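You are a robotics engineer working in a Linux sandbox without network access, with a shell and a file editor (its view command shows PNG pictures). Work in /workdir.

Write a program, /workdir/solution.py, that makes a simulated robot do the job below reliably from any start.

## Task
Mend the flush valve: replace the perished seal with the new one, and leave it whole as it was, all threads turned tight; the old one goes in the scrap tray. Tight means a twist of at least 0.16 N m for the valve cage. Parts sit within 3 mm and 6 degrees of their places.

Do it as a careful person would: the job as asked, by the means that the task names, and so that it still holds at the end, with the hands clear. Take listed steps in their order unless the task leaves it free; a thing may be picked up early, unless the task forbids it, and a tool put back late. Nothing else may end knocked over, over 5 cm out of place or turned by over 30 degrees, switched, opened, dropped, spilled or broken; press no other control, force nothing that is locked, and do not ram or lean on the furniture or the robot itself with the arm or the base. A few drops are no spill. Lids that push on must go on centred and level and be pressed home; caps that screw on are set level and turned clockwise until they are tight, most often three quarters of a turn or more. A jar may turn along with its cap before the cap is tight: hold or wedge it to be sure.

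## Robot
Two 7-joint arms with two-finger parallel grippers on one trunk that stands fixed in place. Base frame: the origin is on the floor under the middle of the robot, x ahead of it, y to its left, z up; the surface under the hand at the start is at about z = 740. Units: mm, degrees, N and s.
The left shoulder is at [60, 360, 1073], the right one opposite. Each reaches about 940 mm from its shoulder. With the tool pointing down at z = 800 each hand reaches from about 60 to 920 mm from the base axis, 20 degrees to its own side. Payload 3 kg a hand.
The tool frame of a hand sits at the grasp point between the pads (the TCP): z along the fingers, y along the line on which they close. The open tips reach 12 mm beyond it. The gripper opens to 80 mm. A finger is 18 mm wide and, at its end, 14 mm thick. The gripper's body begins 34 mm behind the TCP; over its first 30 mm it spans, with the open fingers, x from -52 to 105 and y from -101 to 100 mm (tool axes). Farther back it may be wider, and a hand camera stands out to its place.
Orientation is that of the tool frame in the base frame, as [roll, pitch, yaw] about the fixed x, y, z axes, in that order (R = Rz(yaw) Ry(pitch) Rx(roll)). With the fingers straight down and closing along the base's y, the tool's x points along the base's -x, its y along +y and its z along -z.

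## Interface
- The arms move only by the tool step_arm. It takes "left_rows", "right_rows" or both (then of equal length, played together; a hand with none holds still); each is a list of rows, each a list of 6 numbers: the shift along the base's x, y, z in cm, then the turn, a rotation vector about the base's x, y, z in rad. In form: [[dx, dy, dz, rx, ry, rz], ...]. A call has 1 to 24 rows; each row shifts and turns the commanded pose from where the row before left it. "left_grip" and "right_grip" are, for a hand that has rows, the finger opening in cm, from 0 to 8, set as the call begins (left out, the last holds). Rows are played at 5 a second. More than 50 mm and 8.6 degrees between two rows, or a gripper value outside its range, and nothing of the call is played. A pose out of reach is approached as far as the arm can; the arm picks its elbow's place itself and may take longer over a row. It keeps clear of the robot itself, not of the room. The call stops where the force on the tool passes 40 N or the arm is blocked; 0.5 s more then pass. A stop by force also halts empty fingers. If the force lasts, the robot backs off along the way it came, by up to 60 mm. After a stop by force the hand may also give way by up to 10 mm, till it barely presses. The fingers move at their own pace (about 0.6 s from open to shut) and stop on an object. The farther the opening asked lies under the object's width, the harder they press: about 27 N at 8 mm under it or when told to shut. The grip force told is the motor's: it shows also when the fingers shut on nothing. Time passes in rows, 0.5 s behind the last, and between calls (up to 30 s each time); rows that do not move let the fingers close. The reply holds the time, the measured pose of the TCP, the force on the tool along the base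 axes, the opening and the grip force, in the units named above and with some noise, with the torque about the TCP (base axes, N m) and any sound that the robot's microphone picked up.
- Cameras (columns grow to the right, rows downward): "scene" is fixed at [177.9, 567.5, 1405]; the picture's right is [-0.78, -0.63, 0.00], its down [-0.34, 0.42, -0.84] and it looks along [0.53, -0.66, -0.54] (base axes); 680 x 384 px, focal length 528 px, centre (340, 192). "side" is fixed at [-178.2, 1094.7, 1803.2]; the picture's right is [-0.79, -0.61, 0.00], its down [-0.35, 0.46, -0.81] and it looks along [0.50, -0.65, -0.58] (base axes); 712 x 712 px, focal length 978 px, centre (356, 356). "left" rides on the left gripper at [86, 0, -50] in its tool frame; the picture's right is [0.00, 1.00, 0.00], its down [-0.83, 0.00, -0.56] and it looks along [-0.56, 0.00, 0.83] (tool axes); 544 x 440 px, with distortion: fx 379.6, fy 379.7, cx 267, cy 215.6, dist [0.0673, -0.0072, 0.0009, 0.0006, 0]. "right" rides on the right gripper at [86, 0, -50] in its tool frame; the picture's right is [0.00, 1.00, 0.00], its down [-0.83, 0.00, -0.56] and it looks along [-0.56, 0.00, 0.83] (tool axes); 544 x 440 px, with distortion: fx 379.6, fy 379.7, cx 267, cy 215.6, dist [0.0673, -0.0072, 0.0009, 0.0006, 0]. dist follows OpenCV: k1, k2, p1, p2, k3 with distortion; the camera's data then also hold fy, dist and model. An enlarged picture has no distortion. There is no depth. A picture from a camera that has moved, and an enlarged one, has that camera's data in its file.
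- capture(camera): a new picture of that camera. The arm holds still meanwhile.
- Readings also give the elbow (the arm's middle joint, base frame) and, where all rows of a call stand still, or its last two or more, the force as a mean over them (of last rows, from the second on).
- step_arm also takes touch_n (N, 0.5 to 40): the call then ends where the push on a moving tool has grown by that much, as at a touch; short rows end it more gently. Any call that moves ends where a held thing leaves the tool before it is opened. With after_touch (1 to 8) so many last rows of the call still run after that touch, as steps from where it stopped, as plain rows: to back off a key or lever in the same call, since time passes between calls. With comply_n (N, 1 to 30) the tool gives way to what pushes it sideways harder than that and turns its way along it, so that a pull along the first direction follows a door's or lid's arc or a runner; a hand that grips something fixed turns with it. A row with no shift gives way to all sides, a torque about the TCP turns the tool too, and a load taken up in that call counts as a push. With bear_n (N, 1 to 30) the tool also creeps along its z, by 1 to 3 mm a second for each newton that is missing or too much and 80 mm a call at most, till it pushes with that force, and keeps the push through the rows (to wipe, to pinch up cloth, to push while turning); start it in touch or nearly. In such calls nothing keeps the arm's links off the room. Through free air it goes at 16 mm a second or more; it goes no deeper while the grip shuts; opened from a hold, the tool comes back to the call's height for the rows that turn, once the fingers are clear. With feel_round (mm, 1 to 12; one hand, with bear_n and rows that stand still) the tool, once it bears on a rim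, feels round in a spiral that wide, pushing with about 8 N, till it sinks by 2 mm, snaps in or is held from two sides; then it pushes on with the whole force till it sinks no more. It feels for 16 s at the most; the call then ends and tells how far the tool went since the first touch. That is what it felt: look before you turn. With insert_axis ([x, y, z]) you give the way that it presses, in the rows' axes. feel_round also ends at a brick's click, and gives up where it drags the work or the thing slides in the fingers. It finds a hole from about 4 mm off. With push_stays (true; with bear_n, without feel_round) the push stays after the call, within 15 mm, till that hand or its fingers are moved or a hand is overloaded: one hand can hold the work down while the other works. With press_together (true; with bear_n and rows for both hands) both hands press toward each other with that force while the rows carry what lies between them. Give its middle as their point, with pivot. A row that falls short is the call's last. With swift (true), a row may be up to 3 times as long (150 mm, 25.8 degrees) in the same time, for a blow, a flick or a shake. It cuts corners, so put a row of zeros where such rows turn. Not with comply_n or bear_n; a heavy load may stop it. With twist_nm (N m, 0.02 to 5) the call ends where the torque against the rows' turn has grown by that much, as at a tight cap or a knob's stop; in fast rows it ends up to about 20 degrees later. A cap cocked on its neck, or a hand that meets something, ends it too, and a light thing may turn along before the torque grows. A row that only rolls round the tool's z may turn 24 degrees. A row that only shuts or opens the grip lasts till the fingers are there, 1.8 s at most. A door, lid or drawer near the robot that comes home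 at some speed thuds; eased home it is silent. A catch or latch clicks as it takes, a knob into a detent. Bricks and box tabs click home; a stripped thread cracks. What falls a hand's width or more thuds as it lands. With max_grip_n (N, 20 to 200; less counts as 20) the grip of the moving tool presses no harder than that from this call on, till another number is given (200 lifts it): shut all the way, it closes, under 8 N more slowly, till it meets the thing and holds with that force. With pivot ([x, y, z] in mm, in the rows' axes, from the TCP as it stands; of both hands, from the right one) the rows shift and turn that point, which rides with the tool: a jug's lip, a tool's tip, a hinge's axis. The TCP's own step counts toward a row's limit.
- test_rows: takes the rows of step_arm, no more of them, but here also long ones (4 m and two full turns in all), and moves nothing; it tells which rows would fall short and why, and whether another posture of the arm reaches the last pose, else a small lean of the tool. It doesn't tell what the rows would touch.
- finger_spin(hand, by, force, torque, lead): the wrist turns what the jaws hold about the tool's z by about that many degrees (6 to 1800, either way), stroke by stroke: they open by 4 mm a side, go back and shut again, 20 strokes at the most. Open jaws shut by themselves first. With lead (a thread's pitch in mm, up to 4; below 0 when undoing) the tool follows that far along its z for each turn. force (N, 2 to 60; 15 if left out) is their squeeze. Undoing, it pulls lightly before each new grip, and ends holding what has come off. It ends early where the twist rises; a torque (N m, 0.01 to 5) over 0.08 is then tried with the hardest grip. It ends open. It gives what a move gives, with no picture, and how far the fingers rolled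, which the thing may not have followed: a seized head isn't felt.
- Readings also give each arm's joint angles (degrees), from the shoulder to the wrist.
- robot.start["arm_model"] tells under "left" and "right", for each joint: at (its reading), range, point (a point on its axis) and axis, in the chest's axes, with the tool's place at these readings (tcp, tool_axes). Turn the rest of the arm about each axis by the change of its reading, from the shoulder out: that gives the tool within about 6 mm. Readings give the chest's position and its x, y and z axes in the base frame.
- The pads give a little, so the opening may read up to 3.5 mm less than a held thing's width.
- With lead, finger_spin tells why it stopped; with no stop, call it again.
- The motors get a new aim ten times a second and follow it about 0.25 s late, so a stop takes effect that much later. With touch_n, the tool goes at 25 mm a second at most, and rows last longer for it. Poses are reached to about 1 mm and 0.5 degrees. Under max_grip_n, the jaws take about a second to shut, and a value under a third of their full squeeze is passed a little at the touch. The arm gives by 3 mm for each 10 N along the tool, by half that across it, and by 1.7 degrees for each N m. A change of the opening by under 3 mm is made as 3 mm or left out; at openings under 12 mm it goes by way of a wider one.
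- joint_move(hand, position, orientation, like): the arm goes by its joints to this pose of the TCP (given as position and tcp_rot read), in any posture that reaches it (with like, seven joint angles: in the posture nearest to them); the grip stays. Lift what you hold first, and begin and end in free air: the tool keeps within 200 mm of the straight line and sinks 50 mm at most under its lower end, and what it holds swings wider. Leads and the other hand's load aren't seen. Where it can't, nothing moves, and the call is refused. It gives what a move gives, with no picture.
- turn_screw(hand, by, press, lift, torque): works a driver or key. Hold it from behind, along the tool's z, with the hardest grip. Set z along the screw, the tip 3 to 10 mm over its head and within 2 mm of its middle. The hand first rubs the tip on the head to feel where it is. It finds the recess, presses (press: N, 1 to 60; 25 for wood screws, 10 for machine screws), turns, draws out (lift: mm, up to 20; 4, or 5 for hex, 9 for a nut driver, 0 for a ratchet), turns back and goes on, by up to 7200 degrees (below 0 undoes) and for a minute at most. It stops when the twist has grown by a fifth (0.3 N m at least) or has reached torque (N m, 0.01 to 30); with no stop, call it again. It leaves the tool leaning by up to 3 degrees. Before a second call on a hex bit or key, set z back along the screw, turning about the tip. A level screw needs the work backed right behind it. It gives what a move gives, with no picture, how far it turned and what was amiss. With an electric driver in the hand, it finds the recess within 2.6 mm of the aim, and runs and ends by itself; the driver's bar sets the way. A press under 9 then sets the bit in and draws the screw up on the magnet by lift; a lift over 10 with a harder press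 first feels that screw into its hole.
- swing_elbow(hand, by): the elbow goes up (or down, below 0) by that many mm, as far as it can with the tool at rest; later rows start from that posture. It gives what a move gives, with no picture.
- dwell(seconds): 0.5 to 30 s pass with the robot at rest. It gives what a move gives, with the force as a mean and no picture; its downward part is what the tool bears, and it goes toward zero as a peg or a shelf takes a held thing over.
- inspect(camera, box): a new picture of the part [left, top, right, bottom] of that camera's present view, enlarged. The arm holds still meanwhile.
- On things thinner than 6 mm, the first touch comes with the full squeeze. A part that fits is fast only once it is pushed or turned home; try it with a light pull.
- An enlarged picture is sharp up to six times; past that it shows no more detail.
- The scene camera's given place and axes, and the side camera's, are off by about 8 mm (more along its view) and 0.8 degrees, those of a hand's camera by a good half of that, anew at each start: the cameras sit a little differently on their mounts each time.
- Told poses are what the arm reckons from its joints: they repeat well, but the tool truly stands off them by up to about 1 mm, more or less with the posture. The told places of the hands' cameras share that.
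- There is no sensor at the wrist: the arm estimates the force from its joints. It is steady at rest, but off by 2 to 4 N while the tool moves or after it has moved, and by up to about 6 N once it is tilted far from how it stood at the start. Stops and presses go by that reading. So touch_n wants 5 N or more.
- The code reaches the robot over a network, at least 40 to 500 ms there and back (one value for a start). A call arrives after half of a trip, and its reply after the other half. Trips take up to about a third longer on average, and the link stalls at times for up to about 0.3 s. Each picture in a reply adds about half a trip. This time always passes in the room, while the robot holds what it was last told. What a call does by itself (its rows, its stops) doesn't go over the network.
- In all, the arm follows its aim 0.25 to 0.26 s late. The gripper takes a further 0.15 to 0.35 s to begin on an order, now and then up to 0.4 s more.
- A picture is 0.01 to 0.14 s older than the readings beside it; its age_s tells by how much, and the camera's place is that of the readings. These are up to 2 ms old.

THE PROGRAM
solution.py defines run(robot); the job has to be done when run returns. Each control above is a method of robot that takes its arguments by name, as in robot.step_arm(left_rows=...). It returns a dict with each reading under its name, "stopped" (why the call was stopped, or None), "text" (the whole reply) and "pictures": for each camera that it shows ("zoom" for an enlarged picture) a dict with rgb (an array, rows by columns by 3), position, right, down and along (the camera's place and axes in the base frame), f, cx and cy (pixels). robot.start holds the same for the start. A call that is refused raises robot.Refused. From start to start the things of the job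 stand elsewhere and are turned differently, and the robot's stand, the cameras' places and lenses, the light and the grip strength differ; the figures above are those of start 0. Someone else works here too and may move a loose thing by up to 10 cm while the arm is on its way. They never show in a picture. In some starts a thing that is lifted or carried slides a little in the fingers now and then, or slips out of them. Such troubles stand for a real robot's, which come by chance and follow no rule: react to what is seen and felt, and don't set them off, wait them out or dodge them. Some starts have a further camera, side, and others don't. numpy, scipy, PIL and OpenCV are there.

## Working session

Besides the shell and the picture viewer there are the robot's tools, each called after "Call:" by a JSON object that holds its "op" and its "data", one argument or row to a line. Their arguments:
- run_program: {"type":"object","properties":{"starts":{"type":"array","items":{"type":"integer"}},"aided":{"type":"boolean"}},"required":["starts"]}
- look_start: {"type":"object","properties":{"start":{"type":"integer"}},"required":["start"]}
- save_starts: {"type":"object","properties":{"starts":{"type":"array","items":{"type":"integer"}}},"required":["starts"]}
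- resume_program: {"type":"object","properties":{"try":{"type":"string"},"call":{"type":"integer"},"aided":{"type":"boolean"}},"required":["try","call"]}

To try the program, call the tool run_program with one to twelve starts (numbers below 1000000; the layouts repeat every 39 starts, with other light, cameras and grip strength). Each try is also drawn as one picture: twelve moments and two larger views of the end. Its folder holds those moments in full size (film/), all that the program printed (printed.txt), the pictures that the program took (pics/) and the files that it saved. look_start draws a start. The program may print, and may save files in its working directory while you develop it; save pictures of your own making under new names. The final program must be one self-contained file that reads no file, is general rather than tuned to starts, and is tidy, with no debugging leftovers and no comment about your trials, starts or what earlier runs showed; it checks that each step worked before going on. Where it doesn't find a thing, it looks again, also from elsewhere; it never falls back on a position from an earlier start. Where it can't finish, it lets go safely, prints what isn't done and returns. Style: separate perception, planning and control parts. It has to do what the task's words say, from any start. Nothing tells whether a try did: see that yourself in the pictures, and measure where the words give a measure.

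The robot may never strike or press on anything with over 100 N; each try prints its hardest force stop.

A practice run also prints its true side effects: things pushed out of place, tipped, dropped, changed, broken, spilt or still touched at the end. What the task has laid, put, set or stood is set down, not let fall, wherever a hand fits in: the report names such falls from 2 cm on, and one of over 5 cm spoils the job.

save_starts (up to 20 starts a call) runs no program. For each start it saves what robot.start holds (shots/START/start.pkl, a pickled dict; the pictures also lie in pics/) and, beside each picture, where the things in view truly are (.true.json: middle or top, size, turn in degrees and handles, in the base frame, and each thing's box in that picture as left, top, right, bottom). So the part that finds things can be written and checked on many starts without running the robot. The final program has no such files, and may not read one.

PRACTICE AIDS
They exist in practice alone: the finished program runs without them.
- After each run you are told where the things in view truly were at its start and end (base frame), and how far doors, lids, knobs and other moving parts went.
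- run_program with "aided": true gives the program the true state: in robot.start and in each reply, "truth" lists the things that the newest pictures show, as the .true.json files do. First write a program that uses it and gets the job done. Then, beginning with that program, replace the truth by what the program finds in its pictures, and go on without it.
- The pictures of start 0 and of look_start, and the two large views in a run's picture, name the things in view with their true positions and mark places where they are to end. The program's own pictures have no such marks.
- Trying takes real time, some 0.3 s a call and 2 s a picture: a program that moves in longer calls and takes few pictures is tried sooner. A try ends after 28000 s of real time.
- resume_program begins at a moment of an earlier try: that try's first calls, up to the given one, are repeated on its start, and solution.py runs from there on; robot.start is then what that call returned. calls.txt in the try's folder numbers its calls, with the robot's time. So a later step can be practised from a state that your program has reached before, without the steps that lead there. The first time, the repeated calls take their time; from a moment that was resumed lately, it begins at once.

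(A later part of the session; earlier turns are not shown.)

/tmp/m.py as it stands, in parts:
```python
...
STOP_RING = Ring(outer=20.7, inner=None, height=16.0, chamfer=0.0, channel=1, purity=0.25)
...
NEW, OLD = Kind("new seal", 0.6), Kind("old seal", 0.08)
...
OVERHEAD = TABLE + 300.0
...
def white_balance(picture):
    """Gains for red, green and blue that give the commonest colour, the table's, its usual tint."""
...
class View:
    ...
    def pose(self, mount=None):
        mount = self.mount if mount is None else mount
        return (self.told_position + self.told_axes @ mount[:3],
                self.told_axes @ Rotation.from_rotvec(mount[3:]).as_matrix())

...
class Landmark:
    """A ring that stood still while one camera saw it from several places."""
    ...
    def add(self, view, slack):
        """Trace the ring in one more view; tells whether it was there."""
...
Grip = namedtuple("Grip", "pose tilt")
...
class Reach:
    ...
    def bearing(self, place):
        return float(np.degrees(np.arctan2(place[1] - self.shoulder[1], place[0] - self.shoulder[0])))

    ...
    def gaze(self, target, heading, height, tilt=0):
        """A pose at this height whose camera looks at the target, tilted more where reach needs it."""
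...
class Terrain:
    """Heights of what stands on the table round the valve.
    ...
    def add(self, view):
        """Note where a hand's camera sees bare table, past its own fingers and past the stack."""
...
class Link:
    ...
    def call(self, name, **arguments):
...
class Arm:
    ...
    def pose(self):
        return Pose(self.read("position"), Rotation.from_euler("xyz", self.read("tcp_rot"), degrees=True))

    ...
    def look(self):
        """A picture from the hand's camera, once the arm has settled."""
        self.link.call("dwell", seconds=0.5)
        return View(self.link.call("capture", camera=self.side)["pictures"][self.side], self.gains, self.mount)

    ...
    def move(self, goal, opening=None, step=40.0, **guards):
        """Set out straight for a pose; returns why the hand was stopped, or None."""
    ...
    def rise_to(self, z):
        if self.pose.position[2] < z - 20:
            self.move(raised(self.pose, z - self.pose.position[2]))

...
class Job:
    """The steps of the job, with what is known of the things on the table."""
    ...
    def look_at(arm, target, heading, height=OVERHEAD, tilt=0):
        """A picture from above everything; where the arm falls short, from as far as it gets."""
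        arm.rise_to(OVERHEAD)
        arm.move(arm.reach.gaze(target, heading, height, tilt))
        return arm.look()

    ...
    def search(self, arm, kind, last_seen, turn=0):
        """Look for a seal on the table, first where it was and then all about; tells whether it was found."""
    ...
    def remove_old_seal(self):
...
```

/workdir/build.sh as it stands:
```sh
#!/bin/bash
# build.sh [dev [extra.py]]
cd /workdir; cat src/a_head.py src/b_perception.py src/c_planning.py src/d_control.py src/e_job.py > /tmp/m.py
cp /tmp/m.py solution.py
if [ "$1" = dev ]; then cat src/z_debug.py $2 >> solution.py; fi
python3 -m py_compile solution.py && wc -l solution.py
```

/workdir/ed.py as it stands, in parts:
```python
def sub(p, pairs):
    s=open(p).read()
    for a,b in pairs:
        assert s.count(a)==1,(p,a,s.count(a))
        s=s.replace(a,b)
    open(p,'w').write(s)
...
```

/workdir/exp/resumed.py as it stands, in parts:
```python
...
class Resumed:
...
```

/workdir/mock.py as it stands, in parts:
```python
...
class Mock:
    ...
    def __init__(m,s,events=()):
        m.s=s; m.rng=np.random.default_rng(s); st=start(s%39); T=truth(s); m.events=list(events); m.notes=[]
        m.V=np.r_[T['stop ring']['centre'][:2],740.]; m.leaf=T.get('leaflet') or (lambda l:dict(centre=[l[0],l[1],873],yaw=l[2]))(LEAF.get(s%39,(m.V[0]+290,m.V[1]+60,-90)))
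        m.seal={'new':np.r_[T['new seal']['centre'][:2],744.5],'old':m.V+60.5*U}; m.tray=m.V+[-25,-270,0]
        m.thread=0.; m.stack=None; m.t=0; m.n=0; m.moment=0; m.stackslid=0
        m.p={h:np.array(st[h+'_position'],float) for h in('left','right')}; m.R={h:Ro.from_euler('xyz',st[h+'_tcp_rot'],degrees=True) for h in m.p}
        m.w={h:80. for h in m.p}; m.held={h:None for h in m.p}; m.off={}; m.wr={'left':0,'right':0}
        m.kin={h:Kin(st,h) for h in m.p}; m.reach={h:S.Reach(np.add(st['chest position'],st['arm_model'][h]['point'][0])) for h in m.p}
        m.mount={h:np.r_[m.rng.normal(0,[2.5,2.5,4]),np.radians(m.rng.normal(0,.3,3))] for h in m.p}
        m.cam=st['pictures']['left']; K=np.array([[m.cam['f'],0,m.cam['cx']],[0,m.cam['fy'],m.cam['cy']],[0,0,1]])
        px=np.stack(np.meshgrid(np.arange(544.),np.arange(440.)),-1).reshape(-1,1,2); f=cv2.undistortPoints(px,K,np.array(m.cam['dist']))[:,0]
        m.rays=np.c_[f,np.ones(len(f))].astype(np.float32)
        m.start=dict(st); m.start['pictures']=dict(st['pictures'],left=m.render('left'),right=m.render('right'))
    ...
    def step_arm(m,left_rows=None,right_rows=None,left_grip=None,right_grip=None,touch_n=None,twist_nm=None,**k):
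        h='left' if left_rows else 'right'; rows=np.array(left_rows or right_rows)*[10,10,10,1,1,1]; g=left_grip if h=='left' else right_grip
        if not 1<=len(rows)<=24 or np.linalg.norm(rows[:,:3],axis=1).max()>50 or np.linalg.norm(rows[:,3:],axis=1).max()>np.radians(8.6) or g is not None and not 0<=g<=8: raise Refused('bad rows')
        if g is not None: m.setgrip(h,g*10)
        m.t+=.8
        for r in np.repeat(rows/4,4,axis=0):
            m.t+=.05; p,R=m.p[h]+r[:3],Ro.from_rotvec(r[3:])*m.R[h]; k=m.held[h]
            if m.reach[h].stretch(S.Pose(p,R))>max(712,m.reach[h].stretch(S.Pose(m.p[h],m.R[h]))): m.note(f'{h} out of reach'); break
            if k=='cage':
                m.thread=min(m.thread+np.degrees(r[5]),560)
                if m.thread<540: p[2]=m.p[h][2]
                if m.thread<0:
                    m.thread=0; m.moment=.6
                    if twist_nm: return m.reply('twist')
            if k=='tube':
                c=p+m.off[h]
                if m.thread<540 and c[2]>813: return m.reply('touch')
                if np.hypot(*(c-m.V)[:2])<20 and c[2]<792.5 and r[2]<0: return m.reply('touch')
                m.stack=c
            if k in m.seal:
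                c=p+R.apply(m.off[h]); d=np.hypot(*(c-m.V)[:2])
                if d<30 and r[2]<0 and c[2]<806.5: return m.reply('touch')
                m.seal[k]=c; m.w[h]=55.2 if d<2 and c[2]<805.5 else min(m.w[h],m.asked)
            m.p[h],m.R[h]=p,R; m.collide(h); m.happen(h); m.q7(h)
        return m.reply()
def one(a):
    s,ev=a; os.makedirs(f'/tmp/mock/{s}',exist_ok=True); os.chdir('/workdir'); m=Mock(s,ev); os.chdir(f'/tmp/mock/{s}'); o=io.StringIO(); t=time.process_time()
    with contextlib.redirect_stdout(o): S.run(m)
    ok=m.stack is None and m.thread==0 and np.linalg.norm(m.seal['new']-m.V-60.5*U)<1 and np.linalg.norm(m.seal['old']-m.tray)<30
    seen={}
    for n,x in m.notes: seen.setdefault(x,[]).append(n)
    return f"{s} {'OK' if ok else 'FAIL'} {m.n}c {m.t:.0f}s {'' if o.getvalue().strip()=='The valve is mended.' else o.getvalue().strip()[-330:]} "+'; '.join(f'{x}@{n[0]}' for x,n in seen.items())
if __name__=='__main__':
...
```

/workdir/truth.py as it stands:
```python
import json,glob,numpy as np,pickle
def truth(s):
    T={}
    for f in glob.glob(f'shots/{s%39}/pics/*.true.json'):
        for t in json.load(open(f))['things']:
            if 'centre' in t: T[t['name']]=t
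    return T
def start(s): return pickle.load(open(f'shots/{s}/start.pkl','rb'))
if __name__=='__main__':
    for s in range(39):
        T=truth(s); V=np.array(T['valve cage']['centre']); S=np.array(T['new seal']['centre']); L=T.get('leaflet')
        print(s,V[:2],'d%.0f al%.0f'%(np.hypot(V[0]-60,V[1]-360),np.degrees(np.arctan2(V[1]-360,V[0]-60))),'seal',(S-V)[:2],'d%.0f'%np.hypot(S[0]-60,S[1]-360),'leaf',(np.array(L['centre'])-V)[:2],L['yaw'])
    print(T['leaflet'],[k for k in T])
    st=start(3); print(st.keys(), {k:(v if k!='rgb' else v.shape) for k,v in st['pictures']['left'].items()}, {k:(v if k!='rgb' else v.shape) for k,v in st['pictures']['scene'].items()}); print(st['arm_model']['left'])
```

```bash
cd /workdir && cat carry.py; ls runs | tail -30; cat pat.py; cat ed.py; cat sheet.py
```

```text
import re,sys
for f in sys.argv[1:]:
    L=open(f).read().split('\n')
    i=max(k for k,l in enumerate(L) if '-> pick_seal' in l); j=min(k for k,l in enumerate(L) if k>i and '-> put_down' in l)
    P=[[round(float(x)) for x in re.search(r'p=\[([^\]]*)\]',l).group(1).split(',')] for l in L[i:j] if l.startswith('[')]
    print(f.split('/')[-2], P[0][:2], '->', P[-1][:2], 'z', [p[2]-740 for p in P[:-1]])
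048_start511
048_start513
048_start515
048_start517
048_start522
048_start523
048_start526
048_start529
048_start532
049_start592
049_start594
049_start597
049_start598
049_start603
049_start606
049_start608
049_start609
049_start614
049_start615
049_start618
049_start619
050_start407
050_start441
050_start473
050_start515
050_start526
050_start598
050_start608
050_start618
051_start608
import sys,re
for d in sys.argv[1:]:
    L=[l.split() for l in open(f'runs/{d}/calls.txt')]; out=[]; run=0
    for n,t,_,name in (l[:4] for l in L):
        if name=='step_arm': run+=1; continue
        if name=='dwell': continue
        if run: out.append(f'({run})'); run=0
        out.append(('C' if name=='capture' else 'J')+n)
    print(d,' '.join(out))
def sub(p, pairs):
    s=open(p).read()
    for a,b in pairs:
        assert s.count(a)==1,(p,a,s.count(a))
        s=s.replace(a,b)
    open(p,'w').write(s)
def between(p,a,b):
    s=open(p).read(); i=s.index(a); return s[i:s.index(b,i)]
A,B,C,D,J=['src/'+n+'.py' for n in ('a_head','b_perception','c_planning','d_control','e_job')]
import sys,cv2,numpy as np
ims=[]
for a in sys.argv[1:]:
    d,names=a.split(':')
    for n in names.split(','):
        im=cv2.resize(cv2.imread(f'runs/{d}/pics/{n}.png'),(326,264))
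        cv2.putText(im,d[-3:]+' '+n,(4,16),0,0.5,(0,0,255),1); ims.append(im)
while len(ims)%4: ims.append(np.zeros_like(ims[0]))
cv2.imwrite('/tmp/a.png',np.vstack([np.hstack(ims[i:i+4]) for i in range(0,len(ims),4)]))
```

```bash
cd /workdir && ./build.sh dev && export OMP_NUM_THREADS=1 OPENBLAS_NUM_THREADS=1; timeout 560 python3 mock.py > /tmp/mock_all.txt 2>&1; cut -c1-200 /tmp/mock_all.txt; ./build.sh
```

```text
1655 solution.py
0 OK 206c 355s  
1 OK 206c 358s  
2 OK 206c 356s  
3 OK 206c 356s  
4 OK 206c 356s  
5 OK 205c 355s  
6 OK 206c 355s  
7 OK 205c 355s  
8 OK 206c 357s  
9 OK 206c 355s  
10 OK 206c 357s  
11 OK 206c 356s  
12 OK 206c 358s  
13 OK 206c 358s  
14 OK 206c 358s  
15 OK 206c 357s  
16 OK 206c 357s  
17 OK 205c 357s  
18 OK 206c 357s  
19 OK 206c 357s  
20 OK 206c 357s  
21 OK 206c 360s  
22 OK 206c 358s  
23 OK 208c 359s  
24 OK 206c 354s  
25 OK 206c 356s  
26 OK 206c 357s  
27 OK 206c 356s  
28 OK 206c 357s  
29 OK 205c 354s  
30 OK 206c 357s  
31 OK 206c 355s  
32 OK 206c 357s  
33 OK 206c 356s  
34 OK 206c 357s  
35 OK 206c 357s  
36 OK 206c 356s  
37 OK 206c 357s  
38 OK 206c 357s  
1600 solution.py
```

```bash
cd /workdir && python3 - <<'E'
from ed import sub
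sub('mock.py',[("                m.seal[k]=c; m.w[h]=55.2","                m.top[h[0]+k]=max(m.top.get(h[0]+k,0),round(c[2]-740)); m.seal[k]=c; m.w[h]=55.2"),
("m.thread=0.; m.stack=None;","m.top={}; m.thread=0.; m.stack=None;"),
("{m.n}c {m.t:.0f}s ","{m.n}c {m.t:.0f}s {list(m.top.values())} ")])
E
export OMP_NUM_THREADS=1 OPENBLAS_NUM_THREADS=1; timeout 570 python3 mock.py > /tmp/mock_all.txt 2>&1; cut -c1-200 /tmp/mock_all.txt | paste - - 
```

```text
0 OK 206c 355s [129, 87, 47]  	1 OK 206c 358s [129, 87, 47]  
2 OK 206c 356s [129, 87, 47]  	3 OK 206c 356s [129, 87, 47]  
4 OK 206c 356s [129, 87, 47]  	5 OK 205c 355s [93, 86, 47]  
6 OK 206c 355s [129, 87, 47]  	7 OK 205c 355s [93, 85, 47]  
8 OK 206c 357s [129, 87, 47]  	9 OK 206c 355s [129, 87, 47]  
10 OK 206c 357s [129, 87, 47]  	11 OK 206c 356s [129, 87, 47]  
12 OK 206c 358s [129, 87, 47]  	13 OK 206c 358s [94, 122, 47]  
14 OK 206c 358s [129, 87, 47]  	15 OK 206c 357s [129, 87, 47]  
16 OK 206c 357s [129, 87, 47]  	17 OK 205c 357s [129, 85, 47]  
18 OK 206c 357s [94, 122, 47]  	19 OK 206c 357s [129, 87, 47]  
20 OK 206c 357s [129, 87, 47]  	21 OK 206c 360s [129, 87, 47]  
22 OK 206c 358s [129, 87, 47]  	23 OK 208c 359s [174, 165, 47]  
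24 OK 206c 354s [174, 87, 47]  	25 OK 206c 356s [129, 87, 47]  
26 OK 206c 357s [129, 87, 47]  	27 OK 206c 356s [94, 87, 47]  
28 OK 206c 357s [129, 87, 47]  	29 OK 205c 354s [93, 85, 47]  
30 OK 206c 357s [129, 87, 47]  	31 OK 206c 355s [174, 87, 47]  
32 OK 206c 357s [129, 87, 47]  	33 OK 206c 356s [129, 87, 47]  
34 OK 206c 357s [94, 87, 87]  	35 OK 206c 357s [129, 87, 47]  
36 OK 206c 356s [94, 87, 47]  	37 OK 206c 357s [129, 87, 47]  
38 OK 206c 357s [129, 87, 47]  	
```

```bash
cd /workdir && grep -n "lift_off_valve" -A22 runs/051_start608/log.txt | cut -c1-210 | head -50
```

```text
116:== lift_off_valve (call 90, t=196.9)
117-   -> plan_grip: G[609.96 -20.13 808.7 ]h-55t0
118-[91] 200.4 step l n11 g78.0 p=[610.4,-19.7,830.5] h=-55.0 tl=0.0 F=[-0.4,-0.2,-0.5] Mz=0.15 w=77.8/0.0 q=[41,39,-7,99,7,42,-24]  liftube[500,-190,838]y-105t1 flubutt[500,-189,898]y-105t1
119-[92] 203.7 step l n8 p=[609.9,-21.5,801.0] h=-54.4 tl=0.0 F=[0.7,-0.4,1.3] Mz=0.12 w=77.8/0.1 q=[41,42,-7,98,7,40,-24]  
120-[93] 206.3 step l n1 g37.0 p=[609.9,-21.4,800.9] h=-54.4 tl=0.0 F=[0.7,-0.4,1.3] Mz=0.15 w=55.1/19.4 q=[41,42,-7,98,7,40,-24]  perseal[609,-21,801]y-90t0
121-[94] 208.7 step l n8 p=[610.1,-21.6,821.4] h=-54.5 tl=0.1 F=[-0.6,-0.7,-2.9] Mz=-0.02 w=38.2/8.5 q=[41,40,-7,99,7,41,-24]  liftube[500,-190,838]y-105t0 flubutt[500,-189,898]y-105t0 perseal[610,-21,817]y-90t
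122-== lay_aside (call 95, t=210.1)
123-   -> plan_grip: None
124-   -> plan_grip: None
125-   -> plan_grip: G[429.96   9.87 752.7 ]h-83t0
126-   -> plan_rest: ([429.96   9.87 744.5 ],G[429.96   9.87 752.7 ]h-83t0)
127-[96] 212.3 step l n4 p=[609.5,-21.3,914.6] h=-54.5 tl=0.0 F=[0.8,-1.5,0.4] Mz=0.04 w=38.2/8.4 q=[43,31,-9,99,6,51,-23]  liftube[500,-190,837]y-105t0 flubutt[500,-190,897]y-105t0 perseal[609,-21,910]y-90t4
128-[97] 214.9 step l n8 p=[430.3,10.2,915.6] h=-83.3 tl=0.0 F=[1.2,-1.2,-0.6] Mz=0.03 w=38.2/7.6 q=[45,7,-2,135,0,38,-40]  liftube[500,-190,838]y-105t0 flubutt[500,-189,898]y-105t0 perseal[430,11,911]y-119t4
129-[98] 217.1 step l n6 p=[430.3,9.0,782.9] h=-83.4 tl=0.1 F=[-0.1,0.9,1.1] Mz=0.13 w=38.2/8.0 q=[46,26,-2,134,2,20,-42]  perseal[430,10,778]y-119t4
130-[100] 221.0 step l n8 p=[430.1,10.1,753.1] h=-83.3 tl=0.1 F=[-0.8,-2.0,0.0] Mz=0.15 w=38.2/8.7 q=[45,30,-2,133,3,17,-42]  flubutt[500,-190,898]y-105t0 perseal[430,11,748]y-119t4
131-[101] 222.6 step l n1 g64.0 p=[430.0,10.1,753.3] h=-83.4 tl=0.1 F=[-0.6,-1.9,-0.1] Mz=0.19 w=64.2/0.0 q=[46,30,-2,133,3,17,-42]  flubutt[500,-189,898]y-105t0 perseal[430,11,744]y-119t0
132-[102] 224.2 step l n4 p=[430.2,9.4,832.8] h=-83.3 tl=0.1 F=[-0.7,-1.6,-2.0] Mz=0.01 w=64.2/0.0 q=[46,18,-2,135,1,26,-41]  liftube[500,-190,837]y-105t0 flubutt[500,-190,897]y-105t0
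133-   -> put_down: True
134-[104] 225.6 capt l n0 p=[430.3,9.3,832.6] h=-83.4 tl=0.1 F=[-0.8,-1.5,-1.9] Mz=0.02 w=64.2/0.1  liftube[500,-190,838]y-105t0 flubutt[500,-189,898]y-105t0
135-   -> spot_seal: [429.65  12.95 744.5 ]
136-   -> lay_aside: True
137:   -> lift_off_valve: True
138-== fetch_new_seal (call 104, t=225.6)
139-== stand_astride (call 104, t=225.6)
140-   -> plan_grip: G[740.6  -88.03 754.89]h-73t18
141-[105] 228.0 step l n3 g69.0 p=[430.1,9.7,916.0] h=-83.3 tl=0.5 F=[0.6,-0.6,-0.6] Mz=-0.16 w=69.2/0.0 q=[45,7,-1,135,1,38,-41]  flubutt[500,-190,898]y-105t0
142-[106] 230.8 step l n9 g69.0 p=[740.2,-88.2,913.6] h=-73.5 tl=17.9 F=[-1.1,-0.2,-0.4] Mz=0.21 w=69.2/0.0 q=[31,53,0,64,15,50,-51]  flubutt[500,-189,898]y-105t0 toolid[954,-470,907]yNonetNone
143-[107] 232.2 step l n2 g69.0 p=[740.9,-88.8,835.3] h=-73.4 tl=17.9 F=[-2.2,0.8,0.4] Mz=0.03 w=69.2/0.1 q=[31,61,2,62,15,45,-52]  flubutt[500,-190,898]y-105t0 toobox[955,-470,801]y-90t0
144-[109] 233.6 capt l n0 p=[740.8,-88.8,835.5] h=-73.5 tl=17.9 F=[-2.1,0.5,0.7] Mz=0.05 w=69.2/0.1  
145-   -> spot_seal: [741.66 -86.3  744.5 ]
146-   -> fit_ring: F[743.   -89.9  744.17]lean0.0e0.09
147-   -> calibrate: [-0.63  3.32  2.57][-0.01 -0.1  -0.07] [609.96 -20.13 874.42]x5 [743.   -89.83 744.33]x1
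148-[110] 236.1 step l n4 p=[743.5,-90.1,785.4] h=-73.0 tl=18.0 F=[-0.8,-1.9,-0.3] Mz=0.08 w=69.2/0.0 q=[32,68,0,57,17,43,-53]  flubutt[500,-189,898]y-105t0
149-[111] 238.7 step l n8 p=[742.6,-89.5,755.1] h=-73.5 tl=18.0 F=[-1.7,-2.4,-0.6] Mz=0.22 w=69.2/0.1 q=[31,72,1,54,17,42,-54]  
150-[113] 240.1 capt l n0 p=[742.7,-89.6,754.8] h=-73.5 tl=18.0 F=[-3.0,-2.2,1.9] Mz=0.23 w=69.1/0.0  
151-   -> fit_ring: F[743.8  -89.91 744.18]lean0.0e0.30
152-   -> calibrate: [-0.75  3.3   2.54][-0.09 -0.02  0.31] [609.98 -20.14 874.7 ]x5 [743.58 -89.94 744.35]x2
153-   -> stand_astride: (G[740.6  -88.03 754.89]h-73t18,[743.58 -89.94 744.35])
154-[114] 242.7 step l n1 g37.0 p=[742.7,-89.4,755.0] h=-73.5 tl=17.9 F=[-2.8,-2.0,-0.2] Mz=0.26 w=38.9/6.8 q=[31,72,1,54,17,42,-53]  newseal[743,-89,745]y2t0
155-[116] 244.1 capt l n0 p=[742.7,-89.5,755.0] h=-73.5 tl=17.9 F=[-2.8,-1.7,-0.4] Mz=0.25 w=38.9/7.9  
156-   -> fit_ring: F[742.25 -87.9  745.32]lean0.9e0.16
157-[117] 246.6 step l n5 p=[742.5,-89.5,789.2] h=-73.5 tl=17.9 F=[-0.7,0.6,-1.0] Mz=0.01 w=38.9/6.6 q=[31,67,1,58,17,43,-53]  newseal[742,-89,779]y2t0
158-[119] 248.0 capt l n0 p=[742.5,-89.6,789.1] h=-73.5 tl=17.9 F=[-0.8,0.5,-0.8] Mz=0.03 w=38.9/6.9  
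159-   -> fit_ring: F[741.85 -88.41 779.58]lean0.8e0.18
```

```bash
cd /workdir && cat exp/resumed.py; sed -n 1,40p exp/slide.py; python3 pat.py 049_start608; cat runs/049_start608/printed.txt; sed -n 88,112p runs/049_start608/calls.txt | cut -c1-200; sed -n 1,60p runs/051_start608/log.txt | grep -- "->" | cut -c1-200
```

```text
ARM_MODEL = {'left': {'at': [6.42, -20.68, 6.52, 123.76, 2.27, 76.81, 11.89], 'range': [[-164.0, 164.0], [-99.0, 99.0], [-164.0, 164.0], [6.0, 174.0], [-164.0, 164.0], [-33.0, 179.0], [-209.0, 119.0]], 'point': [[60.0, 360.0, 0.0], [60.0, 360.0, 0.0], [-50.9, 372.5, 295.6], [24.3, 354.6, 324.6], [407.7, 269.7, 317.2], [407.7, 269.7, 317.2], [493.8, 251.6, 210.2]], 'axis': [[0.0, 0.0, -1.0], [0.1117, 0.9937, 0.0], [0.3509, -0.0395, -0.9356], [0.2166, 0.9754, 0.0401], [-0.9524, 0.2021, 0.2282], [0.208, 0.9781, 0.0016], [-0.0002, -0.0016, 1.0]], 'slides': [False, False, False, False, False, False, False], 'tcp': [493.8, 251.8, 110.2], 'tool_axes': [[-1.0, 0.002, -0.0002], [0.002, 1.0, 0.0016], [0.0002, 0.0016, -1.0]]}, 'right': {'at': [8.55, -10.44, 5.68, 118.62, 1.06, 71.84, 13.91], 'range': [[-164.0, 164.0], [-99.0, 99.0], [-164.0, 164.0], [6.0, 174.0], [-164.0, 164.0], [-33.0, 179.0], [-209.0, 119.0]], 'point': [[60.0, -360.0, 0.0], [60.0, -360.0, 0.0], [3.4, -368.5, 310.8], [82.0, -348.4, 325.6], [460.9, -253.8, 283.8], [460.9, -253.8, 283.8], [546.2, -232.8, 176.7]], 'axis': [[0.0, 0.0, 1.0], [-0.1487, 0.9889, 0.0], [-0.1791, -0.0269, 0.9835], [-0.2442, 0.9696, -0.0179], [0.9224, 0.2266, -0.3129], [-0.2387, 0.9711, -0.0004], [-0.0011, -0.0007, -1.0]], 'slides': [False, False, False, False, False, False, False], 'tcp': [546.1, -232.9, 76.7], 'tool_axes': [[-1.0, 0.0018, 0.0011], [0.0018, 1.0, -0.0007], [-0.0011, -0.0007, -1.0]]}}


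class Resumed:
    def __init__(self, robot):
        self._r = robot; pics = {}; st = dict(robot.start)
        for c in ('scene', 'left', 'right'):
            r = robot.capture(camera=c); pics.update(r['pictures']); st.update(r)
        st.setdefault('chest position', [0, 0, 1073.1])
        self.start = {**st, 'arm_model': ARM_MODEL, 'pictures': pics}
    def __getattr__(self, n): return getattr(self._r, n)


ARM_MODEL = {'left': {'at': [6.42, -20.68, 6.52, 123.76, 2.27, 76.81, 11.89], 'range': [[-164.0, 164.0], [-99.0, 99.0], [-164.0, 164.0], [6.0, 174.0], [-164.0, 164.0], [-33.0, 179.0], [-209.0, 119.0]], 'point': [[60.0, 360.0, 0.0], [60.0, 360.0, 0.0], [-50.9, 372.5, 295.6], [24.3, 354.6, 324.6], [407.7, 269.7, 317.2], [407.7, 269.7, 317.2], [493.8, 251.6, 210.2]], 'axis': [[0.0, 0.0, -1.0], [0.1117, 0.9937, 0.0], [0.3509, -0.0395, -0.9356], [0.2166, 0.9754, 0.0401], [-0.9524, 0.2021, 0.2282], [0.208, 0.9781, 0.0016], [-0.0002, -0.0016, 1.0]], 'slides': [False, False, False, False, False, False, False], 'tcp': [493.8, 251.8, 110.2], 'tool_axes': [[-1.0, 0.002, -0.0002], [0.002, 1.0, 0.0016], [0.0002, 0.0016, -1.0]]}, 'right': {'at': [8.55, -10.44, 5.68, 118.62, 1.06, 71.84, 13.91], 'range': [[-164.0, 164.0], [-99.0, 99.0], [-164.0, 164.0], [6.0, 174.0], [-164.0, 164.0], [-33.0, 179.0], [-209.0, 119.0]], 'point': [[60.0, -360.0, 0.0], [60.0, -360.0, 0.0], [3.4, -368.5, 310.8], [82.0, -348.4, 325.6], [460.9, -253.8, 283.8], [460.9, -253.8, 283.8], [546.2, -232.8, 176.7]], 'axis': [[0.0, 0.0, 1.0], [-0.1487, 0.9889, 0.0], [-0.1791, -0.0269, 0.9835], [-0.2442, 0.9696, -0.0179], [0.9224, 0.2266, -0.3129], [-0.2387, 0.9711, -0.0004], [-0.0011, -0.0007, -1.0]], 'slides': [False, False, False, False, False, False, False], 'tcp': [546.1, -232.9, 76.7], 'tool_axes': [[-1.0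, 0.0018, 0.0011], [0.0018, 1.0, -0.0007], [-0.0011, -0.0007, -1.0]]}}


class Resumed:
    def __init__(self, robot):
        self._r = robot; pics = {}; st = dict(robot.start)
        for c in ('scene', 'left', 'right'):
            r = robot.capture(camera=c); pics.update(r['pictures']); st.update(r)
        st.setdefault('chest position', [0, 0, 1073.1])
        self.start = {**st, 'arm_model': ARM_MODEL, 'pictures': pics}
    def __getattr__(self, n): return getattr(self._r, n)


def dev_run(robot):
    job = Job(Resumed(robot)); arm = job.right
    job.stop_ring = Landmark(STOP_RING, [660, 30, 874.]); job.terrain = Terrain(job.valve); job.terrain.bare[:] = True
    job.refresh()
    def true():
        t = arm.link.call("capture", camera="right").get('truth'); t = t.get('things') if isinstance(t, dict) else t
        return np.array(next(x['centre'] for x in t if x['name'] == 'perished seal'), float)
    c = true(); out = []
    for offset, tilt, far in ((10, 18, 50), (15, 18, -50), (20, 18, 50), (15, 10, -50), (20, 10, 50), (24, 18, -50)):
        h = 0; o = -np.sign(far) * heading_vector(h); tilt *= int(np.sign(far))
        way = [grip_pose(at(c, SEAL_ON_TABLE) + (offset + f) * o, h, tilt) for f in (0, 50)]
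        globals()['plan_slide'] = lambda *a: way
        job.lying[OLD] = at(c, SEAL_ON_TABLE); job.slide_out(arm, OLD)
        n = true(); out.append((offset, tilt, round(float((n - c) @ o)), round(n[2]))); c = n
    print(out)
049_start608 (2) C4 (1) C7 (2) C11 (1) C14 (1) C17 (3) C22 J23 (1) C26 (44) J71 (1) C74 (1) C77 J78 (1) C81 (16) C101 (1) C104 (1) C107 (1) C110 (2) C114 (1) C117 (1) C120 (1) C123 (1) C126 (2) C130 (1) C133 (1) C136 (3) C141 (7) C150 (1) C153 (1) C156 (1) C159 (10) C173 (1) C176 (2) C180 (1) C183 (1) C186 (3) C191 (5) C198 (1) C201 (1) C204 (1) C207 (10) C221 (1) C224 (2) C228 (1) C231 (1) C234 (3) C239 (5) C246 (1) C249 (1) C252 (1) C255 (10) C269 (1) C272 (2) C276 (1) C279 (1) C282 (3) C287 (5) C294 (1) C297 (4) C303 (4) C309 (5) C316 (5) C323 (4) C329 (4) C335 (1) J337 (1) J339 (28) C369 (10) C381 (14) C397
Something has slipped from the left hand.
Stopped: the cage is not back at its height.
Not done: lay the old seal in the scrap tray; put the valve together, tight.
88 195.9 s step_arm
89 199.5 s step_arm
90 202.0 s step_arm
91 204.5 s step_arm
92 207.0 s step_arm
93 208.4 s dwell
94 210.7 s step_arm
95 213.2 s step_arm
96 215.3 s step_arm
97 216.7 s dwell
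98 218.2 s step_arm
99 219.6 s step_arm
100 221.0 s dwell
101 221.4 s capture
102 223.8 s step_arm
103 225.2 s dwell
104 225.7 s capture
105 228.4 s step_arm
106 229.8 s dwell
107 230.1 s capture
108 232.9 s step_arm
109 234.3 s dwell
110 234.7 s capture
111 236.4 s step_arm
112 238.6 s step_arm
   -> rank_stop_rings: ([605.96 -16.16 874.  ],[879.18 120.89 874.  ])
   -> fit_ring: F[606.9  -18.66 874.04]lean0.0e0.24
   -> fit_ring: F[609.5  -15.82 874.71]lean0.0e0.14
   -> calibrate: [-0.7   2.31  2.41][-0.14 -0.05 -0.13] [610.04 -19.83 874.02]x2
   -> fit_ring: F[610.48 -19.21 874.51]lean0.0e0.06
   -> fit_ring: F[609.44 -19.46 874.42]lean0.0e0.07
   -> fit_ring: F[609.18 -20.07 874.22]lean0.0e0.08
   -> calibrate: [-0.62  3.23  2.73][-0.01 -0.11 -0.1 ] [609.96 -20.13 874.26]x5
   -> spot_seal: None
   -> spot_seal: [739.6  -85.03 744.5 ]
   -> spot_seal: [740.6  -88.03 744.5 ]
   -> fit_ring: F[743.24 -89.7  743.63]lean0.0e0.46
   -> search: True
   -> fit_ring: F[610.03 -19.63 873.22]lean0.0e0.11
   -> locate_stop_ring: [610.03 -19.63 873.22]
   -> comes_up: False
```

```bash
cd /workdir && cp exp/resumed.py exp/lean.py && cat >> exp/lean.py <<'E'


def dev_run(robot):
    job = Job(Resumed(robot)); arm = job.left
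    job.stop_ring = Landmark(STOP_RING, [609.96, -20.13, 874.26]); job.terrain = Terrain(job.valve)
    arm.mount[:] = [-0.62, 3.23, 2.73, *np.radians([-0.01, -0.11, -0.1])]
    job.parked = (job.right.pose.position, -15.0)
    arm.rise_to(OVERHEAD); arm.move(arm.reach.gaze(job.valve + [-40, 70, 0], -10, OVERHEAD + 80, -15)); arm.link.call("dwell", seconds=0.5)
    arm.gains = white_balance(arm.link.call("capture", camera="left")["pictures"]["left"])
    job.terrain.add(arm.look()); job.terrain.add(job.look_at(arm, job.valve, arm.reach.bearing(job.valve) - 35))
    job.search(arm, NEW, np.array([740, -88, 744.5]))
    first = [True]; lift = job.lift_off_valve
    job.lift_off_valve = lambda k, p: (first.pop() and False) if first else lift(k, p)
    job.seat_grip = (lambda f: lambda t: f(t) or Grip(None, 0))(job.seat_grip)
    job.remove_old_seal()
    print(job.lying)
E
./build.sh dev exp/lean.py
```

```text
1684 solution.py
```

Call:
{"op": "resume_program", "data": {
  "try": "049_start608",
  "call": 101,
  "aided": true
}}

```text
start 608: the program ran to its end; ended at 292 s after 40 calls; force stops 0; side effects: fv tube is still touched; picture: runs/052_start608/film.png
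truly, at the start (base frame, mm): new seal middle [743.0, -89.0, 744.0], turned 0.0 degrees; lift tube middle [610.0, -20.0, 856.0], turned -90.0 degrees; stop ring middle [610.0, -20.0, 874.0], turned -90.0 degrees; flush button middle [610.0, -20.0, 916.0], turned -90.0 degrees; valve cage middle [610.0, -20.0, 819.0], turned -90.0 degrees; perished seal middle [610.0, -20.0, 800.0], turned -90.0 degrees; scrap tray top [585.0, -290.0, 744.0], turned -90.0 degrees; scrap tray middle [585.0, -290.0, 752.0], turned -90.0 degrees
truly, at the end (base frame, mm): new seal middle [743.0, -89.0, 744.0], turned 0.0 degrees; lift tube middle [500.0, -190.0, 836.0], turned -105.0 degrees; stop ring middle [500.0, -190.0, 842.0], turned 76.0 degrees; flush button middle [500.0, -190.0, 896.0], turned -105.0 degrees; valve cage middle [500.0, -190.0, 787.0], turned 78.0 degrees; perished seal middle [427.0, 13.0, 744.0], turned -169.0 degrees; scrap tray top [585.0, -290.0, 744.0], turned -90.0 degrees; scrap tray middle [585.0, -290.0, 752.0], turned -90.0 degrees
{Kind(name='new seal', warmth=0.6): array([741. , -88. , 744.5]), Kind(name='old seal', warmth=0.08): array([425.96,  15.47, 744.5 ])}
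```

View /workdir/runs/052_start608/film.png

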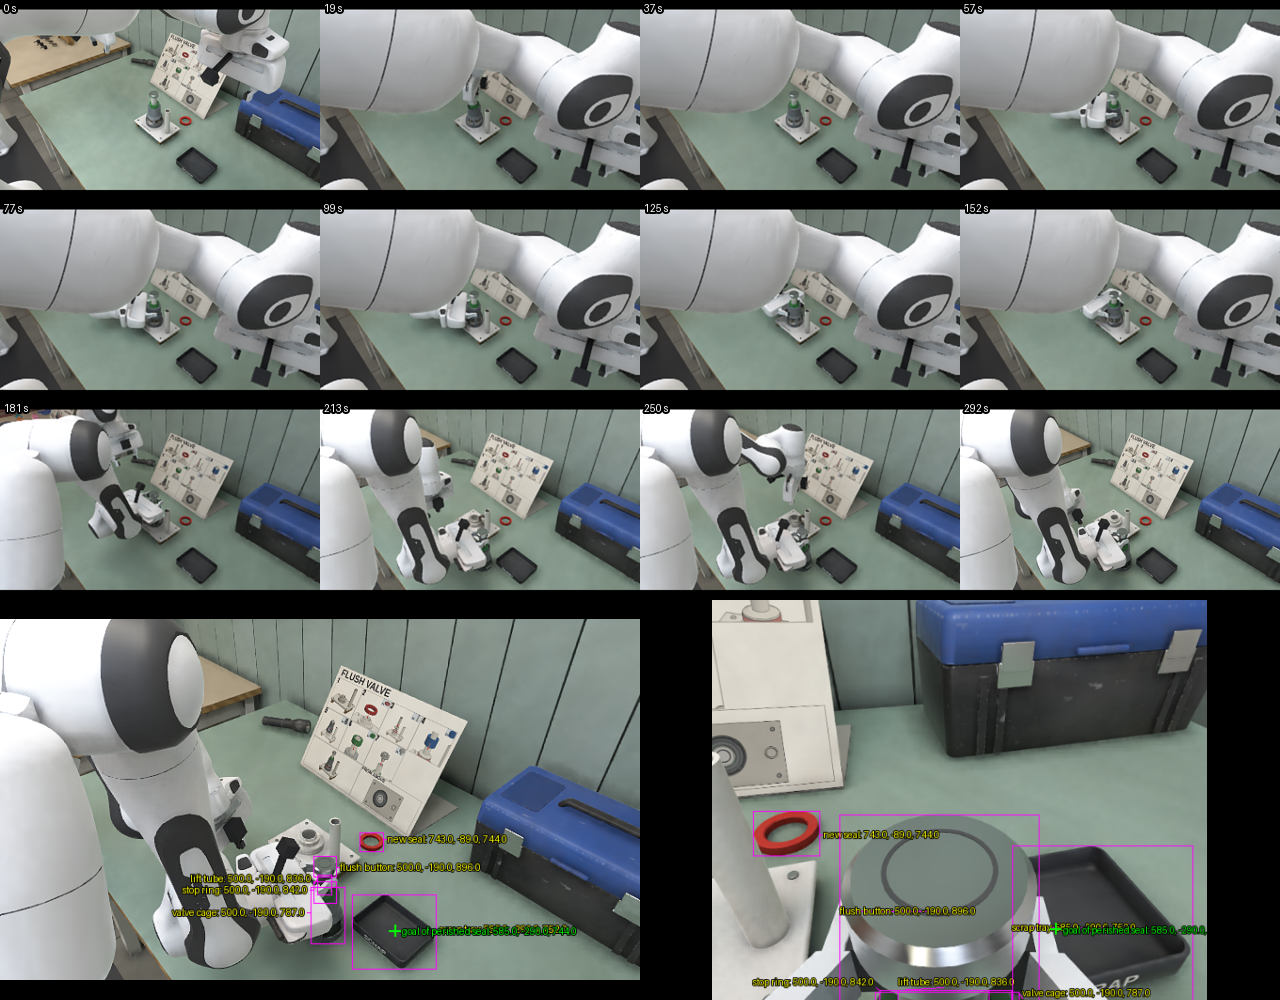

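```bash
cd /workdir && sed -n '/remove_old_seal/,$p' runs/052_start608/log.txt | cut -c1-230 | head -50; ./build.sh
```

```text
== remove_old_seal (call 12, t=241.1)
   -> plan_grip: G[609.96 -20.13 808.7 ]h-55t0
[13] 245.7 step l n11 g80.0 p=[610.2,-19.5,924.0] h=-114.6 tl=0.3 F=[2.0,0.3,0.6] Mz=0.07 w=79.9/0.0 q=[33,30,2,98,-2,52,-79]  
[15] 247.1 capt l n0 p=[610.2,-19.5,924.0] h=-114.6 tl=0.3 F=[1.5,-0.7,1.0] Mz=0.19 w=79.9/0.0  
[16] 250.2 step l n8 g80.0 p=[610.4,-20.5,924.0] h=-54.7 tl=0.4 F=[-0.1,-1.2,0.0] Mz=-0.01 w=79.9/0.0 q=[40,30,-6,99,4,51,-23]  
[18] 251.6 capt l n0 p=[610.5,-20.4,924.1] h=-55.0 tl=0.4 F=[0.0,-1.0,0.2] Mz=0.0 w=79.9/0.1  
[19] 254.8 step l n8 g80.0 p=[610.0,-20.5,923.7] h=5.5 tl=0.2 F=[-0.3,-1.3,-0.9] Mz=-0.03 w=79.9/0.2 q=[50,31,-18,98,12,52,33]  
[21] 256.2 capt l n0 p=[610.0,-20.5,923.8] h=5.6 tl=0.2 F=[-0.3,-1.1,-0.8] Mz=-0.02 w=79.9/0.0  
   -> spot_on_valve: [639.96 -53.13 787.  ]
   -> find_on_valve: [639.96 -53.13 787.  ]
== lift_off_valve (call 21, t=256.2)
   -> plan_grip: G[639.96 -53.13 797.39]h-65t18
[22] 262.4 step l n10 g78.0 p=[638.9,-53.7,914.4] h=-65.6 tl=18.0 F=[-2.6,0.8,0.7] Mz=0.19 w=79.9/0.0 q=[31,32,4,102,13,32,-42]  
[23] 264.2 step l n4 g78.0 p=[641.3,-53.5,819.8] h=-65.4 tl=18.1 F=[-0.9,-0.1,-1.3] Mz=0.2 w=79.9/0.1 q=[31,43,5,100,16,23,-45]  
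[24] 266.9 step l n8 p=[639.7,-53.4,790.1] h=-65.3 tl=17.7 F=[-0.3,-0.9,-0.7] Mz=0.1 w=79.9/0.1 q=[31,46,5,98,16,21,-45]  
[25] 270.0 step l n1 g37.0 p=[639.6,-53.2,790.0] h=-65.3 tl=17.7 F=[-0.5,-0.2,-0.7] Mz=0.1 w=38.2/7.5 q=[31,46,5,98,16,21,-45]  perseal[640,-53,788]y-164t148
[26] 272.5 step l n8 p=[639.5,-53.4,810.3] h=-65.3 tl=17.6 F=[0.4,-0.2,-1.3] Mz=0.01 w=38.2/7.0 q=[31,44,5,99,15,23,-45]  perseal[640,-54,809]y-164t148
== lay_aside (call 27, t=273.9)
   -> plan_grip: G[429.96 -20.13 754.89]h-86t18
   -> plan_grip: None
   -> plan_grip: G[429.96   9.87 754.89]h-63t18
   -> plan_rest: ([429.96   9.87 744.5 ],G[429.96   9.87 754.89]h-63t18)
[28] 276.4 step l n5 p=[639.2,-53.4,915.3] h=-65.3 tl=17.7 F=[-0.5,0.4,-0.2] Mz=0.08 w=38.2/7.7 q=[31,32,4,101,13,32,-42]  perseal[639,-54,914]y-164t148
[29] 279.1 step l n9 p=[430.9,10.0,915.0] h=-63.3 tl=18.3 F=[0.7,-1.7,-1.5] Mz=0.14 w=38.2/7.3 q=[33,4,11,146,21,13,-39]  perseal[431,10,914]y-162t149
[30] 281.2 step l n6 p=[429.0,9.2,784.8] h=-63.6 tl=17.9 F=[-1.3,0.6,-0.2] Mz=0.14 w=38.2/7.2 q=[28,27,19,141,32,-5,-52]  perseal[429,9,783]y-162t149
[32] 285.2 step l n8 p=[429.4,10.3,759.0] h=-63.5 tl=17.9 F=[-1.0,0.1,-0.3] Mz=0.15 w=38.2/7.1 q=[26,32,20,140,30,-9,-52] stopped in row 8 (left hand): the force on the tool changed by as much as was asked; the commanded pose now 
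[33] 286.5 step l n1 p=[430.4,9.3,757.9] h=-63.6 tl=18.0 F=[-3.2,2.4,3.3] Mz=0.23 w=38.2/7.8 q=[26,33,20,140,30,-9,-52]  perseal[430,9,757]y-163t152
[34] 287.9 step l n1 g64.0 p=[430.5,9.4,756.7] h=-63.6 tl=18.2 F=[-1.6,-0.2,-0.1] Mz=0.17 w=64.2/0.0 q=[25,33,22,139,30,-9,-52]  perseal[427,13,744]y-169t180
[35] 289.6 step l n4 p=[429.8,10.5,835.1] h=-63.0 tl=18.0 F=[-0.9,-0.9,-0.5] Mz=0.0 w=64.2/0.0 q=[32,18,15,144,30,2,-48]  
   -> put_down: True
[37] 291.0 capt l n0 p=[429.7,10.2,834.8] h=-63.1 tl=18.0 F=[-0.2,-1.0,0.0] Mz=-0.02 w=64.2/0.2  
   -> spot_seal: [425.96  15.47 744.5 ]
   -> lay_aside: True
   -> lift_off_valve: True
1600 solution.py
```

```bash
cd /workdir && ./build.sh && grep -c "development" solution.py; md5sum solution.py
```

```text
1600 solution.py
0
452927808d831c462e87ce5f72c60c31  solution.py
```

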